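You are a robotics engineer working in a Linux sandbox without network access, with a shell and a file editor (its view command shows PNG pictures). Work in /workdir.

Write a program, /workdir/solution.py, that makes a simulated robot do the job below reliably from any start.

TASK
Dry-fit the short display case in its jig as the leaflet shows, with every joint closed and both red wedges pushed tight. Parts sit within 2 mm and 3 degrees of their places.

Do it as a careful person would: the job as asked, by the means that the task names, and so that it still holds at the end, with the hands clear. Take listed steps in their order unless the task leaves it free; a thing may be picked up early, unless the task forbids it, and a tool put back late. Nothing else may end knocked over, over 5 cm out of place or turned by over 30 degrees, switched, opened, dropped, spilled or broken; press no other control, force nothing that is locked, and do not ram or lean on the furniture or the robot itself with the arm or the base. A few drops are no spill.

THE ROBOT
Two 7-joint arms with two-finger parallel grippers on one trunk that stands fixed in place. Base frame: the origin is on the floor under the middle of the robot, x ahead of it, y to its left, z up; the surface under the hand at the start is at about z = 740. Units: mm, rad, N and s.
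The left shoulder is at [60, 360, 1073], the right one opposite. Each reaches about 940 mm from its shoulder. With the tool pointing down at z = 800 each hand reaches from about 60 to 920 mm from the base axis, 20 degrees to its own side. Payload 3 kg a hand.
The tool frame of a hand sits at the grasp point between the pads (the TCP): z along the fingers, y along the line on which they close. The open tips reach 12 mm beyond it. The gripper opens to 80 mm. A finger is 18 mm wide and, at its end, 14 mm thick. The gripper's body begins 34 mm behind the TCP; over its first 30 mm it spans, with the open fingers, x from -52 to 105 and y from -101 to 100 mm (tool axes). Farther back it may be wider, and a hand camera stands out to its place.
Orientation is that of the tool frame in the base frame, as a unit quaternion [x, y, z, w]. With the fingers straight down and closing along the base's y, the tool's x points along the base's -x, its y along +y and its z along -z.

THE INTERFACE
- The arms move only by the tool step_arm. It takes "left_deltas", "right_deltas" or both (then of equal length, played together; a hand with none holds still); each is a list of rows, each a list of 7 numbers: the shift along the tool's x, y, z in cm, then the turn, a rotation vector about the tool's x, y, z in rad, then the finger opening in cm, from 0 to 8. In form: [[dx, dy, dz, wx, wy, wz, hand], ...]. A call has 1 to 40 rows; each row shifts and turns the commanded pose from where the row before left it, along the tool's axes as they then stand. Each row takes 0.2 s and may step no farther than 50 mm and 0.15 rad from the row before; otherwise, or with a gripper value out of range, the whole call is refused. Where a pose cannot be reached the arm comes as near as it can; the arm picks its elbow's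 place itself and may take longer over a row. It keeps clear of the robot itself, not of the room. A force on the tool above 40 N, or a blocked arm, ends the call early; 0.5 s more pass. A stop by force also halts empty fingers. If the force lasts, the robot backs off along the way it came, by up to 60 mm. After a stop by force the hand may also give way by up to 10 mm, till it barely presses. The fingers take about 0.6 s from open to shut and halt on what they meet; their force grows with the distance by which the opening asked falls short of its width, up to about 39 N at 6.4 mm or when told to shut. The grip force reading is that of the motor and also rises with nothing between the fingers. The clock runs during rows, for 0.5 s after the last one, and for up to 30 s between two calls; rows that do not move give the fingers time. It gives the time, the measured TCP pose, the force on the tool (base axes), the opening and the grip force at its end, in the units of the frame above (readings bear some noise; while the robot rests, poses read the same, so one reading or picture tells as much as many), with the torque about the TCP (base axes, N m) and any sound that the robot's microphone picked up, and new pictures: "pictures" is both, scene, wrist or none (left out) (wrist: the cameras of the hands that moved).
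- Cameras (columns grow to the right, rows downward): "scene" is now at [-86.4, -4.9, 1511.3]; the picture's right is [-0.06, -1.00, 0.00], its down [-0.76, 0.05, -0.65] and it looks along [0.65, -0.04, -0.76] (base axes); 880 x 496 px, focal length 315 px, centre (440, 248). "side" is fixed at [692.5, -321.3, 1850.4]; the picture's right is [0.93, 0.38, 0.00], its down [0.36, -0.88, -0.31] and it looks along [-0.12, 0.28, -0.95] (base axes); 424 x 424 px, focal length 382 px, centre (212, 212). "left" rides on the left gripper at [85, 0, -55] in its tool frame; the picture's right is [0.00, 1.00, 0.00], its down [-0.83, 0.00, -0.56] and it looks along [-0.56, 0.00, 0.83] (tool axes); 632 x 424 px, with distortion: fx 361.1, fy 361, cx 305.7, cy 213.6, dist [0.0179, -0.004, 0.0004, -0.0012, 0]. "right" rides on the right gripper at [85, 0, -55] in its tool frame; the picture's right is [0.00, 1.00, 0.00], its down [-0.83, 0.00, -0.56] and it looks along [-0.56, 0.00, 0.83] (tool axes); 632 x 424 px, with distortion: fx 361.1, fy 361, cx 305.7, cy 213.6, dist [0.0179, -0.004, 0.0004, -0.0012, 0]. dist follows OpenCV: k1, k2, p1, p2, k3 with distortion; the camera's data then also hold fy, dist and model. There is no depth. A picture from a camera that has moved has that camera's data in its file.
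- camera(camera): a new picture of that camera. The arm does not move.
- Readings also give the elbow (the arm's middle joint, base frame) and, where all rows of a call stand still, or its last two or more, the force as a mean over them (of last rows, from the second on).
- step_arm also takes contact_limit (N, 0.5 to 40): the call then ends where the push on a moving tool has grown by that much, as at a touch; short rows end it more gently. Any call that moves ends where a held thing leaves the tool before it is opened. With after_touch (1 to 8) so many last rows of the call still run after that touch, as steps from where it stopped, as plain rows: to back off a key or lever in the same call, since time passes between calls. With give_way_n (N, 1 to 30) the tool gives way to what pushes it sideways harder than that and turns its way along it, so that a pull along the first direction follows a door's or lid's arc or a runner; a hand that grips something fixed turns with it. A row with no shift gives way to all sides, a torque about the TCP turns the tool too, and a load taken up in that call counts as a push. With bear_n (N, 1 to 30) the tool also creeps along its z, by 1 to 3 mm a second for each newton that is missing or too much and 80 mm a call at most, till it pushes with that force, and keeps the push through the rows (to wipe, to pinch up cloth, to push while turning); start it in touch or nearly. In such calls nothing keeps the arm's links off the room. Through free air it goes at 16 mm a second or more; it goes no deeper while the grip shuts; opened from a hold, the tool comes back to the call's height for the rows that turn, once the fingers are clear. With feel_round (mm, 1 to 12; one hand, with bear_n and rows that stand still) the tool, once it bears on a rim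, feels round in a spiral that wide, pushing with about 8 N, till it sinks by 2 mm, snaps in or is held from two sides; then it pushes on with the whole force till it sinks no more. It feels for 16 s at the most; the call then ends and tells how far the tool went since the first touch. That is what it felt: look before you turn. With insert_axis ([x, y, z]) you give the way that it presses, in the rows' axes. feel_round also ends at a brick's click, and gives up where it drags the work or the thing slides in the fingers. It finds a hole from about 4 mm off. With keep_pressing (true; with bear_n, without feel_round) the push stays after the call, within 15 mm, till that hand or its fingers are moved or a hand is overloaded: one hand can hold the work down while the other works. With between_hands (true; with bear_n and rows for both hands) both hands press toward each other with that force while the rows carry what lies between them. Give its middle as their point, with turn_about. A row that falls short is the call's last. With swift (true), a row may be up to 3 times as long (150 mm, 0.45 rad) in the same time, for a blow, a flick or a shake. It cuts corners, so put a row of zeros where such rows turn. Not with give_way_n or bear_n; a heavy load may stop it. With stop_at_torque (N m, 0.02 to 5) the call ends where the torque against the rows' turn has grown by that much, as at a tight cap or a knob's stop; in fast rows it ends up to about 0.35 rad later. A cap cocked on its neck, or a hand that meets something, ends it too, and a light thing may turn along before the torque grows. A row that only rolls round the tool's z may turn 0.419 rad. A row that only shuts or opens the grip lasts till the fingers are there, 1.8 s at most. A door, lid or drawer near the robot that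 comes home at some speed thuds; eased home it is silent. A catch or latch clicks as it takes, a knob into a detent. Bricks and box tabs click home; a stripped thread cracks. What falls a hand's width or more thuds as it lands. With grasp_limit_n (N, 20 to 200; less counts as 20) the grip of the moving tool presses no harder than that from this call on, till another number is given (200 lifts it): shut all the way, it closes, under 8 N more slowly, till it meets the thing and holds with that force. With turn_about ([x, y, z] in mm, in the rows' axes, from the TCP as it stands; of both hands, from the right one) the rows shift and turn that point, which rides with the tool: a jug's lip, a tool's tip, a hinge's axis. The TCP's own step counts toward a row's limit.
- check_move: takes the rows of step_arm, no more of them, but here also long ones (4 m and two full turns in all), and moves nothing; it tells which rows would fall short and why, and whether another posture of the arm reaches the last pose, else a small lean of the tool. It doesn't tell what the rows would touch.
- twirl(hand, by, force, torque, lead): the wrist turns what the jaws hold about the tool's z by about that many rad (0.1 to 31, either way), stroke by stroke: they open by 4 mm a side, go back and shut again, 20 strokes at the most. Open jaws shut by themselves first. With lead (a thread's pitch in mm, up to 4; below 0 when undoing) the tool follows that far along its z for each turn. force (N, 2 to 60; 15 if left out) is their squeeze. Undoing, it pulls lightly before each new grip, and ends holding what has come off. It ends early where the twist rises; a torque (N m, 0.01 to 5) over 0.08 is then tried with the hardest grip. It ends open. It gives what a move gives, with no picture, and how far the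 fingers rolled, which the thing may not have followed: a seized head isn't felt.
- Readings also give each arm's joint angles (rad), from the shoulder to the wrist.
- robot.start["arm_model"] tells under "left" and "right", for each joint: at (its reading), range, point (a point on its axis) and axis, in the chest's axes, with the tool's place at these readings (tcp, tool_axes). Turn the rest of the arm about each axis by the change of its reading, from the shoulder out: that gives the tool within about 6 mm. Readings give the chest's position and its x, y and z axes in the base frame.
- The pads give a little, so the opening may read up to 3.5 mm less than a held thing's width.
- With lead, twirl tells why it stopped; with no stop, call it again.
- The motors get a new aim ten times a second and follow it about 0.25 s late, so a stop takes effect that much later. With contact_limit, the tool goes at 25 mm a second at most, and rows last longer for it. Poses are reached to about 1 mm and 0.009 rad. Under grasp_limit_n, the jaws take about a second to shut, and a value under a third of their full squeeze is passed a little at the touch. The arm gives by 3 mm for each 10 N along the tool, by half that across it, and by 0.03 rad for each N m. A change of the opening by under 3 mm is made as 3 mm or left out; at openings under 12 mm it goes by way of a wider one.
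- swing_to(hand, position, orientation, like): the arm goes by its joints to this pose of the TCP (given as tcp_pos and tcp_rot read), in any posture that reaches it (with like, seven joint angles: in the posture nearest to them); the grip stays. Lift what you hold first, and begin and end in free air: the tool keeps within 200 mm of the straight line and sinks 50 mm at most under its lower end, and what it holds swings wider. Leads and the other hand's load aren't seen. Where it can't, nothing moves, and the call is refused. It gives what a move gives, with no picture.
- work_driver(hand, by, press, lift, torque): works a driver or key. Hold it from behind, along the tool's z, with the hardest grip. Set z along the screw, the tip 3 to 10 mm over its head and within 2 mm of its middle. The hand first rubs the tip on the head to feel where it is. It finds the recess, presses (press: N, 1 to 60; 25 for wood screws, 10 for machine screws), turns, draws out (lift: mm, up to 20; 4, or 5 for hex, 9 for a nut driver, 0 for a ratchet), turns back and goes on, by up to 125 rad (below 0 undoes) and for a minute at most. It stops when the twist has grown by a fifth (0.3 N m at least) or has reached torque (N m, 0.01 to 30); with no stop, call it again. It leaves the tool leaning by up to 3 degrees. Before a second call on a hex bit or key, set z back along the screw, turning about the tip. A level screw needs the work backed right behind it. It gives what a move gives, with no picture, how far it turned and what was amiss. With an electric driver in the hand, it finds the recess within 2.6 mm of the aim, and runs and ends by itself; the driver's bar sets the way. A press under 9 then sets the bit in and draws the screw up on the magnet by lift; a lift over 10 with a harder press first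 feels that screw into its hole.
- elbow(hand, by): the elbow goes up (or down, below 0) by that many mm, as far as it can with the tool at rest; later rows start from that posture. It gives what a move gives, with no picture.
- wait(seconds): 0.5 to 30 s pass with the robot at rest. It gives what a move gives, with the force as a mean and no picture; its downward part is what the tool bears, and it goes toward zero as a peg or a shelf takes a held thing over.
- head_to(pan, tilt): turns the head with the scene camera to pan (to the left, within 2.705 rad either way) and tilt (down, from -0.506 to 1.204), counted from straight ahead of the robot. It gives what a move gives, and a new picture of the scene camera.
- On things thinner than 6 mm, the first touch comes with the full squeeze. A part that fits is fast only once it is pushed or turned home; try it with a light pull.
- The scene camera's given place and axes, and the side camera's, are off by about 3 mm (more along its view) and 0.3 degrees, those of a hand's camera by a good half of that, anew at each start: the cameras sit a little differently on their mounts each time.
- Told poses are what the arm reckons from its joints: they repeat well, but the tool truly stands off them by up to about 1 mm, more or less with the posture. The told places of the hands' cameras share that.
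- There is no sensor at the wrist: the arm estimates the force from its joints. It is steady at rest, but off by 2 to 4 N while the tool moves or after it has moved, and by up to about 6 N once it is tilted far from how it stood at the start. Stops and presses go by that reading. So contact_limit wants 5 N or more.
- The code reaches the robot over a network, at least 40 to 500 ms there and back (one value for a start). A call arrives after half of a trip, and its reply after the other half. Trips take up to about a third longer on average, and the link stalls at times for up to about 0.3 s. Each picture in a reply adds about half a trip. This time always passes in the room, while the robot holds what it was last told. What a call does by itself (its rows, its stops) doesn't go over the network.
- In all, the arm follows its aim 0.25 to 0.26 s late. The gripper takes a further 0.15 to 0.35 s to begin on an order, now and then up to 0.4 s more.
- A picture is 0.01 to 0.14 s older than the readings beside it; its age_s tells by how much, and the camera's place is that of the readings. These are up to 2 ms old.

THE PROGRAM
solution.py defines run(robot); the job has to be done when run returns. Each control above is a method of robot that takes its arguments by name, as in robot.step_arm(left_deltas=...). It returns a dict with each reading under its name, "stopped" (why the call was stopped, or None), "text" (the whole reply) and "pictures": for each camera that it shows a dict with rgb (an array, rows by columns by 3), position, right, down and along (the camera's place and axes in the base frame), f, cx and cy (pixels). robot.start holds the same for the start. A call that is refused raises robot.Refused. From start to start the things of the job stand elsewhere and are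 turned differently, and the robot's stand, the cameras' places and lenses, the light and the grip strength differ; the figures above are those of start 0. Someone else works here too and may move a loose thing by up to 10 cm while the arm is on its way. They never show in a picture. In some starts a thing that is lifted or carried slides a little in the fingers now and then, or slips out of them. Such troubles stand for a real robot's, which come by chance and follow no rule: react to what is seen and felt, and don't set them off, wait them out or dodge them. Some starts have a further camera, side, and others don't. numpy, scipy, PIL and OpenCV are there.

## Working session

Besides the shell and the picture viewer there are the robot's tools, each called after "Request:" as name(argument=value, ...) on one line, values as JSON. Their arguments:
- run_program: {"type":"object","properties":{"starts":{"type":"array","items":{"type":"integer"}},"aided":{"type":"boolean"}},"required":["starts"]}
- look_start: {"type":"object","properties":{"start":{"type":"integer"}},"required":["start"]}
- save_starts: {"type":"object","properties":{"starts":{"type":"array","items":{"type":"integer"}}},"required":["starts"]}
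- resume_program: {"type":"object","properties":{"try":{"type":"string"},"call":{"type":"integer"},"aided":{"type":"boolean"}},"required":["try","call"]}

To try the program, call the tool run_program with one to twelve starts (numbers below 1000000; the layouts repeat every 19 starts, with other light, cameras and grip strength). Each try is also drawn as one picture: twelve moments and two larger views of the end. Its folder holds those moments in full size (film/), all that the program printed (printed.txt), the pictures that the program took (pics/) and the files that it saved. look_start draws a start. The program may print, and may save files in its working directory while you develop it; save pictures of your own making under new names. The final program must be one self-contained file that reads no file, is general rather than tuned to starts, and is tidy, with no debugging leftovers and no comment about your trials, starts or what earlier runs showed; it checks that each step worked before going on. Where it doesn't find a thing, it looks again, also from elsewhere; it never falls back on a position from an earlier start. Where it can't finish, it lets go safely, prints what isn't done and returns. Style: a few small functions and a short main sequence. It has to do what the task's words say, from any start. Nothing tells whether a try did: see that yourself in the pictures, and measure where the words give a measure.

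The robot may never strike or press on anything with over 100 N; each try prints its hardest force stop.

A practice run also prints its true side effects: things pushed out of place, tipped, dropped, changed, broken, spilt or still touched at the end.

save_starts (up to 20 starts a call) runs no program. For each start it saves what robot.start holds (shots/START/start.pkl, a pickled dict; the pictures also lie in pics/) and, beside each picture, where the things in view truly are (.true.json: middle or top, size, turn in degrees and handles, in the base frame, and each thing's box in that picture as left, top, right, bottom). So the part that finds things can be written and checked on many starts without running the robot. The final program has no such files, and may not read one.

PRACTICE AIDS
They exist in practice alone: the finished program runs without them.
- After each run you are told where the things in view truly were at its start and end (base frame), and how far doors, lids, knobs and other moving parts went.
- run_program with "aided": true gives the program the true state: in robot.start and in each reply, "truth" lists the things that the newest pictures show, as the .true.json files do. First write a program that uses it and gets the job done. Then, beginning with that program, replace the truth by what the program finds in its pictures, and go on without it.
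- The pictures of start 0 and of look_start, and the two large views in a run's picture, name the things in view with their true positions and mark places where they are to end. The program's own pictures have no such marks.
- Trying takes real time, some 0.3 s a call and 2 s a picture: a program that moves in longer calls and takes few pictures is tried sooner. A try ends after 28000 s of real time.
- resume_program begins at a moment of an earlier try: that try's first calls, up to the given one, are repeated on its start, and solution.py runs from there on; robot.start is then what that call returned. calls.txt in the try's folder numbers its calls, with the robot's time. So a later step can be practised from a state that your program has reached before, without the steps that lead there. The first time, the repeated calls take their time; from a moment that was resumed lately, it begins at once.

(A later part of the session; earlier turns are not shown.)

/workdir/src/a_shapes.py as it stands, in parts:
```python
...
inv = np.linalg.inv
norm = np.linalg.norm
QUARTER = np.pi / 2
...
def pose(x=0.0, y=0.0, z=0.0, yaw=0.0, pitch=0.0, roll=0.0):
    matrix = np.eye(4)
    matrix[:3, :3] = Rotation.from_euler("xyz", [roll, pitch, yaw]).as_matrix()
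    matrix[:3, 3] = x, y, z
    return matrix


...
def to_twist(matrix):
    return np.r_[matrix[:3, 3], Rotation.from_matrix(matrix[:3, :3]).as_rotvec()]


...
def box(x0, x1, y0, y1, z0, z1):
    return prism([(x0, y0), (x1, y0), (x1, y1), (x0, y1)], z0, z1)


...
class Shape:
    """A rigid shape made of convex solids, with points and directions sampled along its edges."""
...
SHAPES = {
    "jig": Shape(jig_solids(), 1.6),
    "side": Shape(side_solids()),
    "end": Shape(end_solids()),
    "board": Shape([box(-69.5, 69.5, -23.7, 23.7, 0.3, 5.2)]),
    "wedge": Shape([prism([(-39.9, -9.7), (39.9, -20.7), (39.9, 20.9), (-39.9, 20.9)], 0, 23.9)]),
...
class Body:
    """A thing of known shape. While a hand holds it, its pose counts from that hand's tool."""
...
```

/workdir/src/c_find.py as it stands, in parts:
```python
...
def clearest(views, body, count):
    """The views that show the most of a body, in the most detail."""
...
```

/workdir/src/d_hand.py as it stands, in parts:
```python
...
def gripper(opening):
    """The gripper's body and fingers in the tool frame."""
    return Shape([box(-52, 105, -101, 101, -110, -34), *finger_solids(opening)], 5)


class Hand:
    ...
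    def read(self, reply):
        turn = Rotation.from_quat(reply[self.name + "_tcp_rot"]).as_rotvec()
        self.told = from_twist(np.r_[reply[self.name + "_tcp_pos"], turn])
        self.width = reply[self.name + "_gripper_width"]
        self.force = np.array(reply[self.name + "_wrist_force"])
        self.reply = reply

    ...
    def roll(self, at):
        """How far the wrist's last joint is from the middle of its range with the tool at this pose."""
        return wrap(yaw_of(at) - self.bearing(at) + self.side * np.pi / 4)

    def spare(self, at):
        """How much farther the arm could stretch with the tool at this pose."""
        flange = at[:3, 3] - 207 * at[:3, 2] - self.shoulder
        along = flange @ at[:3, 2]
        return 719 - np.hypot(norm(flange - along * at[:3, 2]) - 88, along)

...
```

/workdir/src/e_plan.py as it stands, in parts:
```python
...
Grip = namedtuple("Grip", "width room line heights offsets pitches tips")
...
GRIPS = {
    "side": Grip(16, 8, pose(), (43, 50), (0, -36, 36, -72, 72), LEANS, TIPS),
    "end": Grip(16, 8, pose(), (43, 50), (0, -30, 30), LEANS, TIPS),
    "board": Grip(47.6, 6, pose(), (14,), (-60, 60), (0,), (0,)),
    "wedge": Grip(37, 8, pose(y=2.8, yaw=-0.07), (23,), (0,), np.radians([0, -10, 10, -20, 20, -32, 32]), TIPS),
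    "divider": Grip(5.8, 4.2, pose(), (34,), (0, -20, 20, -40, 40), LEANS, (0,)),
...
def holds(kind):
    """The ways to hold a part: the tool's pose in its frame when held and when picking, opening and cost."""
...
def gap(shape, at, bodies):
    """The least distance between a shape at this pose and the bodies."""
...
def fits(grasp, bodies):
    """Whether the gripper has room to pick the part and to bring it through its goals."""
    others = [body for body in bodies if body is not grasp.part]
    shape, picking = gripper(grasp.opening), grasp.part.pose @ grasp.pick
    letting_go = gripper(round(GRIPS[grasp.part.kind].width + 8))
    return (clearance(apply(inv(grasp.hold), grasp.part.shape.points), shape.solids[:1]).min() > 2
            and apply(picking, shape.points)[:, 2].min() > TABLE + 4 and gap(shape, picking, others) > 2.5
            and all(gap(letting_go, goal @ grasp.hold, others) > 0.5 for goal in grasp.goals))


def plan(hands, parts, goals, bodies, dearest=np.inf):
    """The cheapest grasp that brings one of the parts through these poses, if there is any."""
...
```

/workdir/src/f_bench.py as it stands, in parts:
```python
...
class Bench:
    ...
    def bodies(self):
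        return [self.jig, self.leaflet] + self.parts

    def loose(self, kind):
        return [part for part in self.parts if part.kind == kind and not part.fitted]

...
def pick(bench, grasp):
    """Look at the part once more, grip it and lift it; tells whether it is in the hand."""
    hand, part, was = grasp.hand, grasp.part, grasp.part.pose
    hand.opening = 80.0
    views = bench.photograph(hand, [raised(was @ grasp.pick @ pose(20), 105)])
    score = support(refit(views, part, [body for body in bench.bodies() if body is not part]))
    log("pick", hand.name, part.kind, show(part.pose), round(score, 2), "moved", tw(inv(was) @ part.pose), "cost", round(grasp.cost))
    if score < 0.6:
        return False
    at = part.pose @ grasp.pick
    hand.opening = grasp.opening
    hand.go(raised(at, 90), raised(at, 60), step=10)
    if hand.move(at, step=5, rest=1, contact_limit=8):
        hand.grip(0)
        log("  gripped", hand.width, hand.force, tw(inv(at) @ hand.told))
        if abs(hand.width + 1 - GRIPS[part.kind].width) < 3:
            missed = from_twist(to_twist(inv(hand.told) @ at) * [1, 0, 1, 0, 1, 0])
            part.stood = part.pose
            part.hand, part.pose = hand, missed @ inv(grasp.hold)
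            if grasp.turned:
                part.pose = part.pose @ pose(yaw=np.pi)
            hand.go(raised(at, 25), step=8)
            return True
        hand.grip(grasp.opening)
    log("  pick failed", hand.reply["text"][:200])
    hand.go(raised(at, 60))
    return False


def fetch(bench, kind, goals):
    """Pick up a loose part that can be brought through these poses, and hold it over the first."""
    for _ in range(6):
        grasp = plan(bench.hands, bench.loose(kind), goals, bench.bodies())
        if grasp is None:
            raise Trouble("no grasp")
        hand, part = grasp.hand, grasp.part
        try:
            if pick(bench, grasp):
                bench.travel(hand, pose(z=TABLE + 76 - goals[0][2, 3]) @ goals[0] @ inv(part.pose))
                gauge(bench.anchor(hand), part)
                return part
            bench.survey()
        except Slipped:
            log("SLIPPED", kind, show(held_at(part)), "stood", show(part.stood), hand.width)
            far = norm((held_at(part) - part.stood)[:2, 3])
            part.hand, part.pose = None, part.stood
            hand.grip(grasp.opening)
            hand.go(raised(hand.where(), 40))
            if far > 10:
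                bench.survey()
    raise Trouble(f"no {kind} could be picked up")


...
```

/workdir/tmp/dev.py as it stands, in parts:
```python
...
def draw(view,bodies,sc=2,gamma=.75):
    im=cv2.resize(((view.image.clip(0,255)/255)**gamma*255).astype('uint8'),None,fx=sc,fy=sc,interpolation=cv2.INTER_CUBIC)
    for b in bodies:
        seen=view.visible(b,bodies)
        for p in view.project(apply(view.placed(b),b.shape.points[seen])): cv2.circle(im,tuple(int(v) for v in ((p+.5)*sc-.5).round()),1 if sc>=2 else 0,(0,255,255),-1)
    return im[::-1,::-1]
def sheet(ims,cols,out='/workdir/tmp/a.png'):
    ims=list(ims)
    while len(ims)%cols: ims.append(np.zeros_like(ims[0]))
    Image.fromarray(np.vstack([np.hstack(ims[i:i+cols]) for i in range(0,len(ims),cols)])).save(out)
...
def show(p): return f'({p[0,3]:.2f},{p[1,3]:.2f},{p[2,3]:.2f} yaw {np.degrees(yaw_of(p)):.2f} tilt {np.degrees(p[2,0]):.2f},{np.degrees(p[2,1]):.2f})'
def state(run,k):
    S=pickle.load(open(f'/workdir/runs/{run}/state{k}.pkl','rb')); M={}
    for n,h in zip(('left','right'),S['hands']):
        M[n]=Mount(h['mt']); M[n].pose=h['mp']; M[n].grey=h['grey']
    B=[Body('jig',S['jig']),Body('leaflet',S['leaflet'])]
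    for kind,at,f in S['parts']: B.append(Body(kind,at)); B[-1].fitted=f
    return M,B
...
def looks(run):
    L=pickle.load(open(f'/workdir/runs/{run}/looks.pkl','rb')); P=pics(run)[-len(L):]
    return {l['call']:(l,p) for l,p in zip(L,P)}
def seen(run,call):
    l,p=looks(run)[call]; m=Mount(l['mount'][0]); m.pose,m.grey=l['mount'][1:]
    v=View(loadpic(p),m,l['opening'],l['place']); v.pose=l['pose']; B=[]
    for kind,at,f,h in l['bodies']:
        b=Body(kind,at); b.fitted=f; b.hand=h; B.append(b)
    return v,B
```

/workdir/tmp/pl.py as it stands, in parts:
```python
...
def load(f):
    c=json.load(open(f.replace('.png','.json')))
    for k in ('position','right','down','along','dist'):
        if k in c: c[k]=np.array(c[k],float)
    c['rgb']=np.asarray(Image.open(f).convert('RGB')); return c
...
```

```bash
cd /workdir; grep -v -e anchor -e "==" -e gripped runs/018_start0/log.txt | cut -c1-140 | head -130
```

```text
c372 pick right wedge (738.84,-375.21,739.72 yaw -31.27 tilt 0.00,-0.00) 0.37 moved [0.45 -0.40 -0.07 -0.00 -0.00 0.19] cost 10
c398 found [] 19 []
c400 pick right wedge (742.91,-369.96,739.74 yaw 156.59 tilt -0.04,-0.05) 0.98 moved [-0.47 -0.18 0.06 -0.00 0.03 0.16] cost 10
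c404   pick failed t: 835.2
left_tcp_pos: [337.8, 506.0, 1090.1]
left_tcp_rot: [-0.029, 1.0, -0.002, 0.002]
left_wrist_force: [-1.2, -1.1, -0.3]
left_mean force: [-1.23, -1.1, -0.38]
left_moment: [0.12, 0.02, 0.0]
left_
c431 found [('d', np.float64(0.84)), ('d', np.float64(0.82))] 19 []
c433 pick right wedge (828.47,-342.04,740.23 yaw 153.16 tilt -0.01,0.00) 1.0 moved [-0.17 -0.46 0.12 0.00 0.02 0.19] cost 14
c439   gauge 1.0 [-0.44 0.82 0.19 0.05 -0.06 -0.04] (-0.24,3.60,23.56 yaw 175.95 tilt 0.07,-0.05)
c440   lead True [-0.16  0.34 -0.48] -0.10 0.07 -0.05] [-0.4  0.4  0.6]
c441   STOP stopped in row 5 (right hand): the force on the tool changed by as much as was asked; the commanded pose now lies on the row's l
c441   lead False [0.31 0.23 2.61] 0.06 0.06 -0.05] [-1.5  0.6  1.1]
c445   measured wedge (-135.92,11.90,-0.35 yaw -90.13 tilt -0.06,0.02) 0.98
c448     steer [-0.96  0.81  2.25] [-0.8 -0.9  4.3]
c449   STOP stopped in row 29 (right hand): the force on the tool changed by as much as was asked; the commanded pose now lies on the row's 
c451   measured wedge (-101.74,57.34,-0.34 yaw -90.59 tilt 0.01,0.00) 0.97
c456   STOP stopped in row 22 (right hand): the force on the tool changed by as much as was asked; the commanded pose now lies on the row's 
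c456   push True [ 0.21  7.27 -0.31] [-2.  -5.4  2.9]
c461   measured wedge (-101.17,58.67,-0.08 yaw -91.83 tilt 0.02,0.01) 0.94
c461   measured side (71.87,2.21,-0.16 yaw -90.22 tilt 0.04,0.17) 0.61
c461   measured side (-69.27,0.92,-0.08 yaw 90.37 tilt 0.03,0.32) 0.22
c461   measured end (0.33,151.07,-0.12 yaw -1.81 tilt 0.13,0.10) 0.87
c461   measured end (0.48,-154.92,-0.09 yaw -179.91 tilt -0.10,-0.13) 0.47
c461 took 128 s real, t = 965.0
c461 TROUBLE no grasp
```

```bash
cd /workdir; sleep 200; grep -v -e cal -e leaflet -e jig tmp/o1.txt | cut -c1-170; cat tmp/t4.py
```

```text
    side 2 2/-0[0.94][648, 217] 1/-0[0.90][700, 270] 17.3
    end 2 1/-0[0.94][296, 225] 2/0[0.93][276, 228] 21.3
    wedge 2 1/1[0.95][146, 0] 2/0[0.91][94, 0] 27.0
    board 6 1/-0[1.00] 1/-0[1.00] 1/-0[0.98] 1/-0[0.97] 1/-0[0.95] 1/-0[0.94] 31.6
    divider 7 89/-0[0.96] 59/-0[0.96] 29/-0[0.95] 1/-0[0.94] 1/-0[0.93] 1/-0[0.89] 1/-0[0.86] 37.6
    side 2 1/0[0.84][548, 242] 2/-0[0.84][264, 0] 18.4
    end 2 1/0[0.95][269, 230] 1/0[0.94][280, 222] 22.6
    wedge 2 2/1[0.98][122, 0] 2/-0[0.98][54, 6] 27.4
    board 6 2/0[0.98] 1/0[0.91] 2/-0[0.91] 1/0[0.87] 2/0[0.80] 2/0[0.80] 32.7
    divider 7 91/0[0.96] 2/0[0.94] 61/0[0.94] 2/0[0.93] 31/0[0.93] 2/0[0.91] 1/0[0.90] 37.5
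    side 2 1/-0[0.97][468, 0] 2/-0[0.96][371, 0] 14.2
    end 2 2/0[0.94][294, 226] 2/-0[0.88][233, 198] 18.5
    wedge 2 2/0[0.97][150, 0] 2/0[0.97][155, 0] 23.3
    board 6 2/0[0.98] 2/0[0.92] 2/0[0.92] 3/0[0.91] 1/0[0.89] 2/0[0.88] 28.0
    divider 7 2/0[0.98] 32/0[0.97] 62/0[0.96] 92/0[0.95] 2/1[0.95] 2/0[0.93] 2/1[0.90] 32.9
    side 2 1/0[0.97][422, 0] 1/0[0.89][663, 240] 17.1
    end 2 1/0[0.89][214, 166] 1/0[0.85][182, 171] 22.1
    wedge 2 1/1[0.96][148, 0] 1/-0[0.95][148, 0] 27.2
    board 6 2/-0[0.96] 2/-0[0.96] 1/0[0.95] 2/-0[0.95] 1/-0[0.92] 2/-0[0.90] 31.3
    divider 7 91/-0[0.95] 61/-0[0.95] 1/-0[0.94] 1/-0[0.94] 31/-0[0.94] 1/-0[0.89] 1/-0[0.87] 36.7
    side 2 1/0[0.95][638, 208] 2/-0[0.89][667, 256] 14.7
    end 2 1/0[0.91][279, 239] 1/-0[0.88][227, 195] 19.5
    wedge 2 1/1[0.96][157, 0] 2/0[0.91][122, 0] 25.1
    board 6 2/-0[0.97] 2/-0[0.96] 2/-0[0.96] 3/-0[0.95] 2/-0[0.94] 1/-0[0.92] 29.7
    divider 7 2/0[0.96] 2/0[0.95] 31/0[0.94] 1/0[0.93] 91/0[0.92] 1/0[0.92] 61/0[0.90] 35.7
    side 2 1/-0[0.96][446, 0] 1/0[0.91][656, 200] 16.8
    end 2 1/-0[0.95][220, 172] 1/-0[0.88][253, 234] 20.9
    wedge 2 2/-0[0.92][128, 0] 1/0[0.89][126, 0] 26.0
    board 6 1/-0[0.99] 0/-0[0.99] 0/-0[0.99] 0/-0[0.98] 1/-0[0.97] 1/-0[0.95] 30.0
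    divider 7 89/-0[0.96] 59/-0[0.96] 1/-0[0.96] 29/-0[0.96] 1/-0[0.94] 1/-0[0.84] 1/-0[0.84] 35.7
    side 2 1/0[0.96][367, 26] 2/0[0.89][608, 246] 15.9
    end 2 1/-0[0.94][282, 258] 1/-0[0.88][126, 103] 20.4
    wedge 2 1/0[0.97][158, 0] 1/1[0.93][124, 12] 25.3
    board 6 2/-0[0.97] 2/-0[0.95] 2/-0[0.95] 2/-0[0.94] 2/-0[0.80] 1/-0[0.80] 30.2
    divider 7 91/-0[0.99] 61/-0[0.98] 1/0[0.97] 2/-0[0.97] 2/-0[0.96] 31/-0[0.96] 2/-0[0.96] 36.2
    side 2 1/0[0.96][334, 0] 1/-0[0.87][452, 198] 18.0
    end 2 1/0[0.94][231, 199] 1/0[0.91][230, 193] 21.9
    wedge 2 1/-0[0.98][154, 0] 1/-0[0.97][120, 0] 27.5
    board 6 1/-0[0.98] 1/-0[0.97] 1/-0[0.96] 1/-0[0.95] 1/-0[0.92] 1/-0[0.92] 31.8
    divider 7 1/-0[0.94] 31/-0[0.94] 61/-0[0.92] 91/-0[0.91] 1/0[0.90] 1/-0[0.87] 1/-0[0.86] 38.2
    side 2 0/0[0.92][600, 216] 1/-0[0.77][452, 146] 16.0
    end 2 1/0[0.90][282, 245] 1/-0[0.90][222, 208] 20.4
    wedge 2 1/-0[0.99][108, 0] 1/0[0.93][140, 0] 25.5
    board 6 1/0[0.97] 1/0[0.97] 1/0[0.96] 0/0[0.94] 1/0[0.88] 0/0[0.84] 30.4
    divider 7 29/0[0.96] 1/0[0.94] 1/0[0.93] 1/0[0.91] 1/0[0.86] 59/0[0.85] 89/0[0.79] 36.8
    side 2 1/-0[0.99][497, 82] 1/0[0.75][184, 0] 23.9
    end 2 1/0[0.93][271, 248] 1/0[0.93][261, 198] 28.4
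    wedge 2 1/0[0.98][146, 0] 1/0[0.96][156, 0] 33.9
    board 6 1/-0[0.99] 0/-0[0.99] 0/-0[0.98] 1/-0[0.97] 1/-0[0.96] 1/-0[0.95] 38.3
    divider 7 61/0[0.96] 31/0[0.96] 91/0[0.95] 1/0[0.95] 1/0[0.95] 1/0[0.94] 1/0[0.90] 43.8
    side 2 1/0[0.98][440, 42] 1/0[0.95][540, 186] 16.5
    end 2 2/0[0.97][260, 194] 2/-0[0.90][220, 179] 21.4
    wedge 2 2/-0[0.97][152, 0] 1/0[0.97][149, 0] 26.8
    board 6 2/-0[1.00] 2/-0[0.98] 2/-0[0.96] 2/-0[0.96] 2/-0[0.96] 2/-0[0.95] 30.8
    divider 7 2/0[0.95] 92/0[0.94] 32/0[0.94] 2/0[0.94] 62/0[0.93] 2/0[0.88] 2/0[0.86] 37.1
    side 2 1/-0[0.87][285, 0] 1/-0[0.86][652, 290] 29.2
    end 2 1/-0[0.92][277, 242] 1/-0[0.85][217, 180] 38.2
    wedge 2 2/-0[0.97][161, 0] 1/-0[0.97][130, 12] 48.5
    board 6 1/-0[0.97] 1/-0[0.96] 1/-0[0.94] 1/-0[0.93] 2/-0[0.89] 1/-1[0.84] 61.3
    divider 7 60/-0[0.98] 1/-0[0.95] 1/-0[0.94] 31/-0[0.93] 1/-0[0.93] 1/-0[0.91] 90/-0[0.83] 69.1
exec(open('/workdir/tmp/dev.py').read())
class R: pass
for s in map(int,sys.argv[1:]):
    r=R(); r.start=pickle.load(open(f'/workdir/shots/{s}/start.pkl','rb')); hands=[Hand(r,'left'),Hand(r,'right')]
    W=[Body(k,p) for k,p in pickle.load(open(f'tmp/world{s}.pkl','rb'))]; J=W[0].pose
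    T=truth(s)
    for b in W:
        if b.kind=='side': b.pose=min(T,key=lambda o:norm(o.pose[:2,3]-b.pose[:2,3])).pose
    Q=QUARTER
    steps=[('side',[pose(70.5,-.5,0,-Q),pose(72.5,-.5,0,-Q)]),('end',[pose(-20,152.4),pose(.5,152.4)])]+[('board',[pose(-31 if k==0 else -22,120-48*k-1.5,6)]) for k in range(6)]+[('end',[pose(-20,-153.5,0,2*Q),pose(0,-153.5,0,2*Q)]),('side',[pose(-92,0,0,Q),pose(-72,0,0,Q)]),('wedge',[pose(-121,12,0,-Q)]),('wedge',[pose(-121,-172,0,-Q)])]+[('divider',[pose(0,y,11.5)]) for y in HOUSINGS[::-1]]
    out=[]; t=time.time(); nw=0
    for kind,goals in steps:
        goals=[J@g for g in goals]; parts=[b for b in W if b.kind==kind and not b.fitted]
        g=plan(hands,parts,goals,W)
        if g is None: out.append(f'{kind} NONE'); p=parts[0]
        else:
            p=g.part; h=inv(GRIPS[kind].line)@g.hold; tip=np.degrees(norm(to_twist(inv(g.hold)@g.pick)[3:]))
            out.append(f'{kind[0]}{g.hand.name[0].upper()}{g.cost:.0f}'+(f'(x{h[0,3]:.0f} z{h[2,3]:.0f} p{np.degrees(np.arcsin(h[0,2])):.0f} t{tip:.0f})' if kind!='board' and (abs(h[0,3])>1 or abs(h[0,2])>.01 or tip>1) else ''))
        p.pose=goals[-1]; p.fitted=True
        if kind=='board': p.pose=J@pose(1,(inv(J)@p.pose)[1,3]+1.5,6)
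        if kind=='wedge': p.pose=J@pose(-100.9,(115,-85)[nw],0,-Q); nw+=1
    print(s,' '.join(out),round(time.time()-t))
```

```bash
cd /workdir; python - <<'E'
s=open('tmp/t4.py').read()
s=s.replace("[pose(70.5,-.5,0,-Q),pose(72.5,-.5,0,-Q)]","[pose(69.5,-3,0,-Q),pose(72.5,-1,0,-Q)]").replace("pose(-20,152.4)","pose(-27,150.5)").replace("-31 if k==0 else -22","-34 if k==0 else -23").replace("pose(-20,-153.5","pose(-27,-153.8").replace("pose(-92,0","pose(-97,0").replace("-121,","-136,")
open('tmp/t4.py','w').write(s)
E
OMP_NUM_THREADS=1 python tmp/t4.py 1 2 3 5 6 7 9 12 14 15 16 17
```

```text
1 sL6 eL1 bL26 bL27 bL28 bL28 bL30 bL30 eL1 sR21 wedge NONE wedge NONE dL4 dL4 dR4 dR4 dR4 dR4 dR3 1
2 sL18(x0 z43 p0 t6) eL1 bL26 bL27 bL28 bL29 bL30 bL30 eR1 sL100(x36 z50 p10 t12) wR11 wedge NONE dL4 dR4 dR4 dR4 dR4 dR4 dR4 2
3 sL51(x36 z43 p0 t6) eL4 bL26 bL27 bL28 bL29 bL30 bL30 eL4 sL7 wR22(x-0 z23 p0 t6) wedge NONE dL4 dL4 dL4 dR4 dR4 dR4 dR4 1
5 sL5 eL1 bL26 bL27 bL28 bL28 bL30 bL30 eR3 sL20(x0 z43 p0 t6) wR16 wedge NONE dR4 dR4 dR4 dR4 dR4 dR4 dR4 1
6 sL6 eL4 bL26 bL27 bL28 bL29 bL38 board NONE eL17 side NONE wR19 wedge NONE dR4 dR4 dR4 dR4 dR4 dR4 dR4 2
7 sL5 eL1 bL26 bL27 bL28 bL29 bL29 bL31 eR13 side NONE wR10 wR21 dL4 dL4 dL4 dL3 dL3 dL3 dR3 7
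9 sR33(x36 z43 p0 t6) eL4 bL26 bL27 bL28 bL29 bL30 bL30 eL59(x0 z43 p0 t17) sR43(x0 z43 p0 t6) wR8 wR8 dR4 dR4 dR4 dR4 dR4 dR4 dR4 1
12 sL26 eL1 bL26 bL27 bL28 bL28 bL29 bL30 eR29(x0 z43 p0 t12) sL38(x0 z43 p0 t6) wR8 wR39(x-0 z23 p0 t6) dL11(x-20 z34 p0 t0) dL19(x-40 z34 p0 t0) dR11(x-20 z34 p0 t0) dR3 dR3 dR3 dR3 1
14 sL5 eL2 bL26 bL27 bL28 bL29 bL30 bL30 eR4 sL40(x-36 z43 p0 t0) wR29(x-0 z23 p0 t6) wR33(x-0 z23 p0 t6) dR5 dR4 dR4 dR4 dR4 dR4 dR4 1
15 sL7 eL1 bL26 bL27 bL28 bL29 bL30 bL30 eL1 sR35(x0 z43 p0 t6) wR10 wR9 dL4 dL4 dR4 dR4 dR4 dR4 dR4 1
16 sL6 eL1 bL26 bL27 bL27 bL28 bL29 bL30 eL1 sL33(x0 z43 p0 t12) wR9 wL12 dL4 dL4 dL4 dL4 dL4 dR4 dR4 1
17 sR34(x72 z43 p0 t0) eL12 bL26 bL27 bL28 bL29 bL29 bL30 eR1 side NONE wR9 wR20 dR4 dR4 dR4 dR4 dR4 dR4 dR4 2
```

```bash
cd /workdir; python - <<'E'
s=open('tmp/t4.py').read()
s=s.replace("if g is None: out.append(f'{kind} NONE'); p=parts[0]","""if g is None:
            out.append(f'{kind} NONE'); p=parts[0]
            if DEBUG:
              print('  jig',show(J),'leaflet',show(W[1].pose),kind,show(p.pose))
              for h in hands:
                for hold,pk,op,c in sorted(holds(kind),key=lambda e:e[3])[:2]:
                    others=[b for b in W if b is not p]
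                    print('     ',h.name,'spare',round(h.spare(p.pose@pk)),round(h.spare(goals[0]@hold)),'roll',round(np.degrees(h.roll(p.pose@pk))),round(np.degrees(h.roll(goals[0]@hold))),'gap pick',[(b.kind,round(gap(gripper(op),p.pose@pk,[b]),1)) for b in others if gap(gripper(op),p.pose@pk,[b])<2.5],'goal',[(b.kind,round(gap(gripper(round(GRIPS[kind].width+8)),goals[0]@hold,[b]),1)) for b in others if gap(gripper(round(GRIPS[kind].width+8)),goals[0]@hold,[b])<.5])""")
s=s.replace("class R: pass","class R: pass\nDEBUG=1")
open('tmp/t4.py','w').write(s)
E
OMP_NUM_THREADS=1 python tmp/t4.py 1 2 3 5 6 7 17 | grep -v "^[0-9]"
```

```text
  jig (540.77,60.60,752.06 yaw 0.04 tilt 0.02,0.01) leaflet (806.76,84.78,740.07 yaw 6.04 tilt 0.02,0.01) wedge (620.15,-306.56,739.81 yaw 99.44 tilt -0.02,-0.04)
      left spare -69 345 roll -169 -9 gap pick [('divider', np.float64(-5.9))] goal []
      left spare -69 345 roll 11 171 gap pick [('divider', np.float64(-5.9))] goal []
      right spare 236 243 roll 45 170 gap pick [('divider', np.float64(-5.9))] goal []
      right spare 236 243 roll -135 -10 gap pick [('divider', np.float64(-5.9))] goal []
  jig (540.77,60.60,752.06 yaw 0.04 tilt 0.02,0.01) leaflet (806.76,84.78,740.07 yaw 6.04 tilt 0.02,0.01) wedge (390.42,-247.14,740.07 yaw 89.60 tilt -0.01,0.04)
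      left spare 108 213 roll -168 5 gap pick [('divider', np.float64(-0.0))] goal []
      left spare 108 213 roll 12 -175 gap pick [('divider', np.float64(-0.0))] goal []
      right spare 441 368 roll 22 -175 gap pick [('divider', np.float64(-0.0))] goal []
      right spare 441 368 roll -158 5 gap pick [('divider', np.float64(-0.0))] goal []
  jig (638.80,59.08,752.07 yaw -0.05 tilt 0.01,0.00) leaflet (880.89,160.87,740.03 yaw 2.95 tilt 0.01,0.00) wedge (909.12,-173.30,739.93 yaw -52.79 tilt -0.00,0.02)
      left spare -202 150 roll 20 -2 gap pick [('leaflet', np.float64(-13.1))] goal []
      left spare -202 150 roll -160 178 gap pick [] goal []
      right spare -72 288 roll -114 -168 gap pick [('leaflet', np.float64(-13.1))] goal []
      right spare -72 288 roll 66 12 gap pick [] goal []
  jig (539.44,108.26,752.16 yaw 0.01 tilt 0.01,0.01) leaflet (817.44,120.31,740.06 yaw 0.01 tilt 0.01,0.01) wedge (678.01,-281.22,740.00 yaw 32.52 tilt -0.01,-0.07)
      left spare -87 251 roll 120 2 gap pick [] goal []
      left spare -87 251 roll -60 -178 gap pick [] goal []
      right spare 175 340 roll -24 -180 gap pick [] goal []
      right spare 175 340 roll 156 0 gap pick [] goal []
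  jig (589.48,59.12,752.07 yaw -0.01 tilt 0.01,0.00) leaflet (861.48,71.07,740.07 yaw -0.01 tilt 0.01,0.00) wedge (806.62,-121.24,739.76 yaw 71.07 tilt 0.01,-0.09)
      left spare -85 182 roll 145 1 gap pick [('leaflet', np.float64(-8.8))] goal []
      left spare -85 182 roll -35 -179 gap pick [('leaflet', np.float64(-8.8))] goal []
      right spare 18 329 roll 4 -171 gap pick [('leaflet', np.float64(-8.8))] goal []
      right spare 18 329 roll -176 9 gap pick [('leaflet', np.float64(-8.8))] goal []
  jig (538.30,109.41,752.04 yaw 0.02 tilt 0.01,0.01) leaflet (810.31,85.52,740.02 yaw 0.02 tilt 0.01,0.01) board (562.87,371.88,755.66 yaw 6.18 tilt -0.01,-0.01)
      left spare 351 254 roll 50 88 gap pick [('end', np.float64(-0.4))] goal []
      left spare 351 254 roll -130 -92 gap pick [('end', np.float64(-0.4))] goal []
      right spare -49 270 roll -97 -86 gap pick [('end', np.float64(-0.4))] goal []
      right spare -49 270 roll 83 94 gap pick [('end', np.float64(-0.4))] goal []
  jig (538.30,109.41,752.04 yaw 0.02 tilt 0.01,0.01) leaflet (810.31,85.52,740.02 yaw 0.02 tilt 0.01,0.01) side (761.00,40.00,740.00 yaw -88.00 tilt -0.00,0.00)
      left spare 31 344 roll -18 168 gap pick [('leaflet', np.float64(-0.7))] goal []
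      left spare 31 344 roll 162 -12 gap pick [('leaflet', np.float64(-0.3))] goal []
      right spare -5 197 roll -163 -6 gap pick [('leaflet', np.float64(-0.7))] goal []
      right spare -5 197 roll 17 174 gap pick [('leaflet', np.float64(-0.3))] goal []
  jig (538.30,109.41,752.04 yaw 0.02 tilt 0.01,0.01) leaflet (810.31,85.52,740.02 yaw 0.02 tilt 0.01,0.01) wedge (657.48,-105.71,739.74 yaw 32.65 tilt 0.03,-0.06)
      left spare 44 252 roll 112 2 gap pick [('jig', np.float64(-8.0)), ('side', np.float64(-7.4)), ('end', np.float64(-7.4))] goal []
      left spare 44 252 roll -68 -178 gap pick [('jig', np.float64(-8.0)), ('side', np.float64(-7.4)), ('end', np.float64(-7.4))] goal []
      right spare 149 340 roll -40 -180 gap pick [('jig', np.float64(-8.0)), ('side', np.float64(-7.4)), ('end', np.float64(-7.4))] goal []
      right spare 149 340 roll 140 0 gap pick [('jig', np.float64(-8.0)), ('side', np.float64(-7.4)), ('end', np.float64(-7.4))] goal []
  jig (489.63,110.47,752.06 yaw 0.01 tilt 0.00,0.01) leaflet (725.64,104.53,740.00 yaw 0.01 tilt 0.00,0.01) side (692.00,68.00,740.00 yaw 93.00 tilt 0.00,0.00)
      left spare 105 384 roll 163 172 gap pick [('leaflet', np.float64(-0.4))] goal []
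      left spare 105 384 roll -17 -8 gap pick [('leaflet', np.float64(-0.4))] goal []
      right spare 39 226 roll 14 -10 gap pick [('leaflet', np.float64(-0.4))] goal []
      right spare 39 226 roll -166 170 gap pick [('leaflet', np.float64(-0.4))] goal []
  jig (640.55,9.01,751.87 yaw 0.01 tilt 0.01,0.01) leaflet (876.55,15.06,740.05 yaw -5.99 tilt 0.01,0.01) side (829.00,-5.00,740.00 yaw 89.00 tilt 0.00,0.00)
      left spare -49 205 roll 159 171 gap pick [('leaflet', np.float64(-0.8))] goal []
      left spare -49 205 roll -21 -9 gap pick [('leaflet', np.float64(-0.6))] goal []
      right spare -45 194 roll 19 8 gap pick [('leaflet', np.float64(-0.8))] goal []
      right spare -45 194 roll -161 -172 gap pick [('leaflet', np.float64(-0.6))] goal []
```

```bash
cd /workdir; python - <<'E'
p='src/e_plan.py'; s=open(p).read()
s=s.replace('"side": Grip(16, 8,','"side": Grip(16, 5,').replace('"end": Grip(16, 8,','"end": Grip(16, 5,').replace('Grip(47.6, 6,','Grip(47.6, 5,')
s=s.replace('Grip(37, 8, pose(y=2.8, yaw=-0.07), (23,), (0,),','Grip(38, 5, pose(y=2.8, yaw=-0.07), (23, 29), (0, -18, 18),')
s=s.replace("gap(shape, picking, others) > 2.5","gap(shape, picking, others) > 2")
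open(p,'w').write(s)
p='src/f_bench.py'; s=open(p).read()
s=s.replace("if abs(hand.width + 1 - GRIPS[part.kind].width) < 3:","if abs(hand.width - GRIPS[part.kind].width) < 0.12 * GRIPS[part.kind].width + 1.5:")
s=s.replace('''        grasp = plan(bench.hands, bench.loose(kind), goals, bench.bodies())
''','''        grasp = plan(bench.hands, bench.loose(kind), goals, bench.bodies())
        if kind == "side":
            grasp = max(filter(None, [plan(bench.hands, [part], goals, bench.bodies()) for part in bench.loose(kind)]), key=lambda grasp: grasp.cost, default=None)
''')
open(p,'w').write(s)
s=open('tmp/t4.py').read()
s=s.replace("        if g is None:\n","        if kind=='side': g=max(filter(None,[plan(hands,[p],goals,W) for p in parts]),key=lambda g:g.cost,default=None)\n        if g is None:\n").replace("DEBUG=1","DEBUG=0")
open('tmp/t4.py','w').write(s)
E
OMP_NUM_THREADS=1 python tmp/t4.py 1 2 3 5 6 7 9 12 14 15 16 17 | sed 's/ d[LR][0-9]*//g; s/ bL[23].//g'
```

```text
1 sR8 eL1 eL1 side NONE wR52(x-18 z23 p0 t12) wedge NONE 2
2 sL18(x0 z43 p0 t6) eL1 eR1 sL100(x36 z50 p10 t12) wR11 wedge NONE 3
3 sL52(x-72 z43 p0 t0) eL4 eL4 sL20(x0 z43 p0 t6) wR15 wR82(x18 z29 p-10 t12) 2
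5 sL5 eL1 eR3 sL20(x0 z43 p0 t6) wR16 wedge NONE 1
6 sL26(x0 z50 p0 t6) eL4 eL17 side NONE wR19 wR46(x18 z29 p0 t6) 3
7 sL5 eL1 eR13 side NONE wR10 wR21 13
9 sR59(x0 z43 p0 t6) eL4 eL59(x0 z43 p0 t17) side NONE wR8 wR8 1
12 sL26(x0 z43 p0 t6) eL1 eR29(x0 z43 p0 t12) sL12 wR8 wR30(x-18 z23 p0 t0)(x-20 z34 p0 t0)(x-40 z34 p0 t0)(x-20 z34 p0 t0) 1
14 sL18 eL2 eR4 sL53(x-72 z43 p0 t0) wR29(x-0 z23 p0 t6) wR33(x-0 z23 p0 t6) 1
15 sL88(x-36 z43 p0 t17) eL1 eL1 side NONE wR10 wR9 1
16 sL43(x0 z50 p0 t6) eL1 eL1 sL39(x-36 z43 p0 t0) wR9 wL12 2
17 sR30(x0 z43 p0 t6) eL12 eR1 side NONE wR9 wR19(x18 z23 p0 t0) 4
```

```bash
cd /workdir; cat > tmp/t7.py <<'E'
exec(open('/workdir/tmp/dev.py').read())
class R: pass
Q=QUARTER
def d(g):
    if g is None: return 'NONE'
    h=inv(GRIPS[g.part.kind].line)@g.hold; tip=np.degrees(norm(to_twist(inv(g.hold)@g.pick)[3:]))
    return f'{g.hand.name[0].upper()}{g.cost:.0f}(x{h[0,3]:.0f} z{h[2,3]:.0f} p{np.degrees(np.arcsin(h[0,2])):.0f} t{tip:.0f})'
for s in map(int,sys.argv[1:]):
    r=R(); r.start=pickle.load(open(f'/workdir/shots/{s}/start.pkl','rb')); hands=[Hand(r,'left'),Hand(r,'right')]
    W=[Body(k,p) for k,p in pickle.load(open(f'tmp/world{s}.pkl','rb'))]; J=W[0].pose
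    S=[b for b in W if b.kind=='side']
    later=[Body('side',J@pose(72,0,0,-Q)),Body('end',J@pose(0,152)),Body('end',J@pose(0,-152))]
    rest=[b for b in W if b.kind not in('end','board')]
    for a,b in (S,S[::-1]):
        print(s,show(inv(J)@a.pose)[:22].ljust(22),'far',d(plan(hands,[a],[J@pose(69.5,-3,0,-Q)],W)).ljust(24),'near',d(plan(hands,[a],[J@pose(-97,0,0,Q)],[o for o in rest if o is not b]+later)).ljust(24),'any',d(plan(hands,[a],[a.pose],W)))
E
OMP_NUM_THREADS=1 python tmp/t7.py 1 2 3 5 6 7 9 12 14 15 16 17
```

```text
1 (155.76,68.59,-11.91 y far L6(x0 z43 p0 t0)         near NONE                     any L4(x0 z43 p0 t0)
1 (195.37,-328.50,-11.96 far R8(x0 z43 p0 t0)         near R21(x0 z43 p0 t0)        any R5(x0 z43 p0 t0)
2 (152.86,18.70,-12.14 y far L18(x0 z43 p0 t6)        near L44(x-36 z43 p0 t0)      any L35(x-72 z43 p0 t0)
2 (200.66,-11.90,-12.05  far NONE                     near R114(x-72 z50 p10 t12)   any NONE
3 (219.70,53.31,-12.18 y far L52(x36 z43 p0 t6)       near L20(x0 z43 p0 t6)        any L40(x72 z50 p0 t0)
3 (136.14,-29.71,-12.10  far L52(x-72 z43 p0 t0)      near L7(x0 z43 p0 t0)         any L4(x0 z43 p0 t0)
5 (201.85,106.07,-12.07  far NONE                     near L15(x0 z50 p0 t0)        any L11(x0 z50 p0 t0)
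5 (131.94,16.74,-11.95 y far L5(x0 z43 p0 t0)         near L54(x-72 z43 p0 t0)      any L5(x0 z43 p0 t0)
6 (152.75,23.90,-12.10 y far L6(x0 z43 p0 t0)         near NONE                     any L4(x0 z43 p0 t0)
6 (221.20,-69.91,-12.13  far L26(x0 z50 p0 t6)        near NONE                     any NONE
7 (201.41,-42.00,-11.63  far NONE                     near NONE                     any NONE
7 (139.77,-10.01,-12.09  far L5(x0 z43 p0 t0)         near NONE                     any L5(x0 z43 p0 t0)
9 (196.04,-133.13,-11.90 far R58(x0 z43 p0 t6)        near R41(x0 z43 p0 t6)        any R83(x-72 z50 p0 t6)
9 (141.25,-15.31,-12.24  far R32(x0 z43 p0 t6)        near NONE                     any R55(x72 z43 p-10 t0)
12 (146.44,-10.04,-12.17  far L25(x0 z43 p0 t0)        near L12(x0 z43 p0 t0)        any L23(x0 z43 p0 t0)
12 (216.30,257.39,-12.23  far L26(x0 z43 p0 t6)        near L38(x0 z43 p0 t6)        any NONE
14 (136.79,17.86,-12.01 y far L5(x0 z43 p0 t0)         near L40(x-36 z43 p0 t0)      any L5(x0 z43 p0 t0)
14 (183.11,-13.33,-12.11  far L17(x0 z43 p0 t0)        near L40(x-36 z43 p0 t0)      any L26(x-36 z43 p0 t0)
15 (194.16,-123.73,-12.00 far R76(x-36 z43 p0 t6)      near R34(x0 z43 p0 t6)        any L60(x72 z43 p-10 t0)
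15 (-160.36,-142.87,-11.7 far L7(x0 z43 p0 t0)         near NONE                     any R5(x0 z43 p0 t0)
16 (218.81,-8.68,-12.22 y far L43(x0 z50 p0 t6)        near L33(x0 z43 p0 t12)       any NONE
16 (145.49,18.20,-12.22 y far L6(x0 z43 p0 t0)         near L39(x-36 z43 p0 t0)      any L4(x0 z43 p0 t0)
17 (189.23,-14.47,-12.22  far NONE                     near L97(x72 z50 p-10 t6)     any NONE
17 (139.15,-20.48,-12.14  far R30(x0 z43 p0 t6)        near L66(x-72 z43 p0 t6)      any R40(x72 z43 p0 t0)
```

```bash
cd /workdir; cat > tmp/t6.py <<'E'
exec(open('/workdir/tmp/dev.py').read())
run='015_start0'; L=looks(run)
M,B=state(run,1)
V=[seen(run,k)[0] for k in L if k<=39]
SHAPES['br']=Shape([box(-82,82,-42,42,-15.5,0)]); SHAPES['dr']=Shape([box(-55,55,-17,17,-9,9)])
R=[Body({'board':'br','divider':'dr'}[b.kind],b.pose) for b in B if b.kind in('board','divider')]
ims=[]
for kind in('br','dr'):
    b=[r for r in R if r.kind==kind][0]
    for v in clearest(V,b,2): ims.append(draw(v,[r for r in R if r.kind==kind][:0]+[Body(kind,r.pose) for r in R if r.kind==kind],1))
sheet(ims,2)
E
python tmp/t6.py
```

```text
(no output)
```

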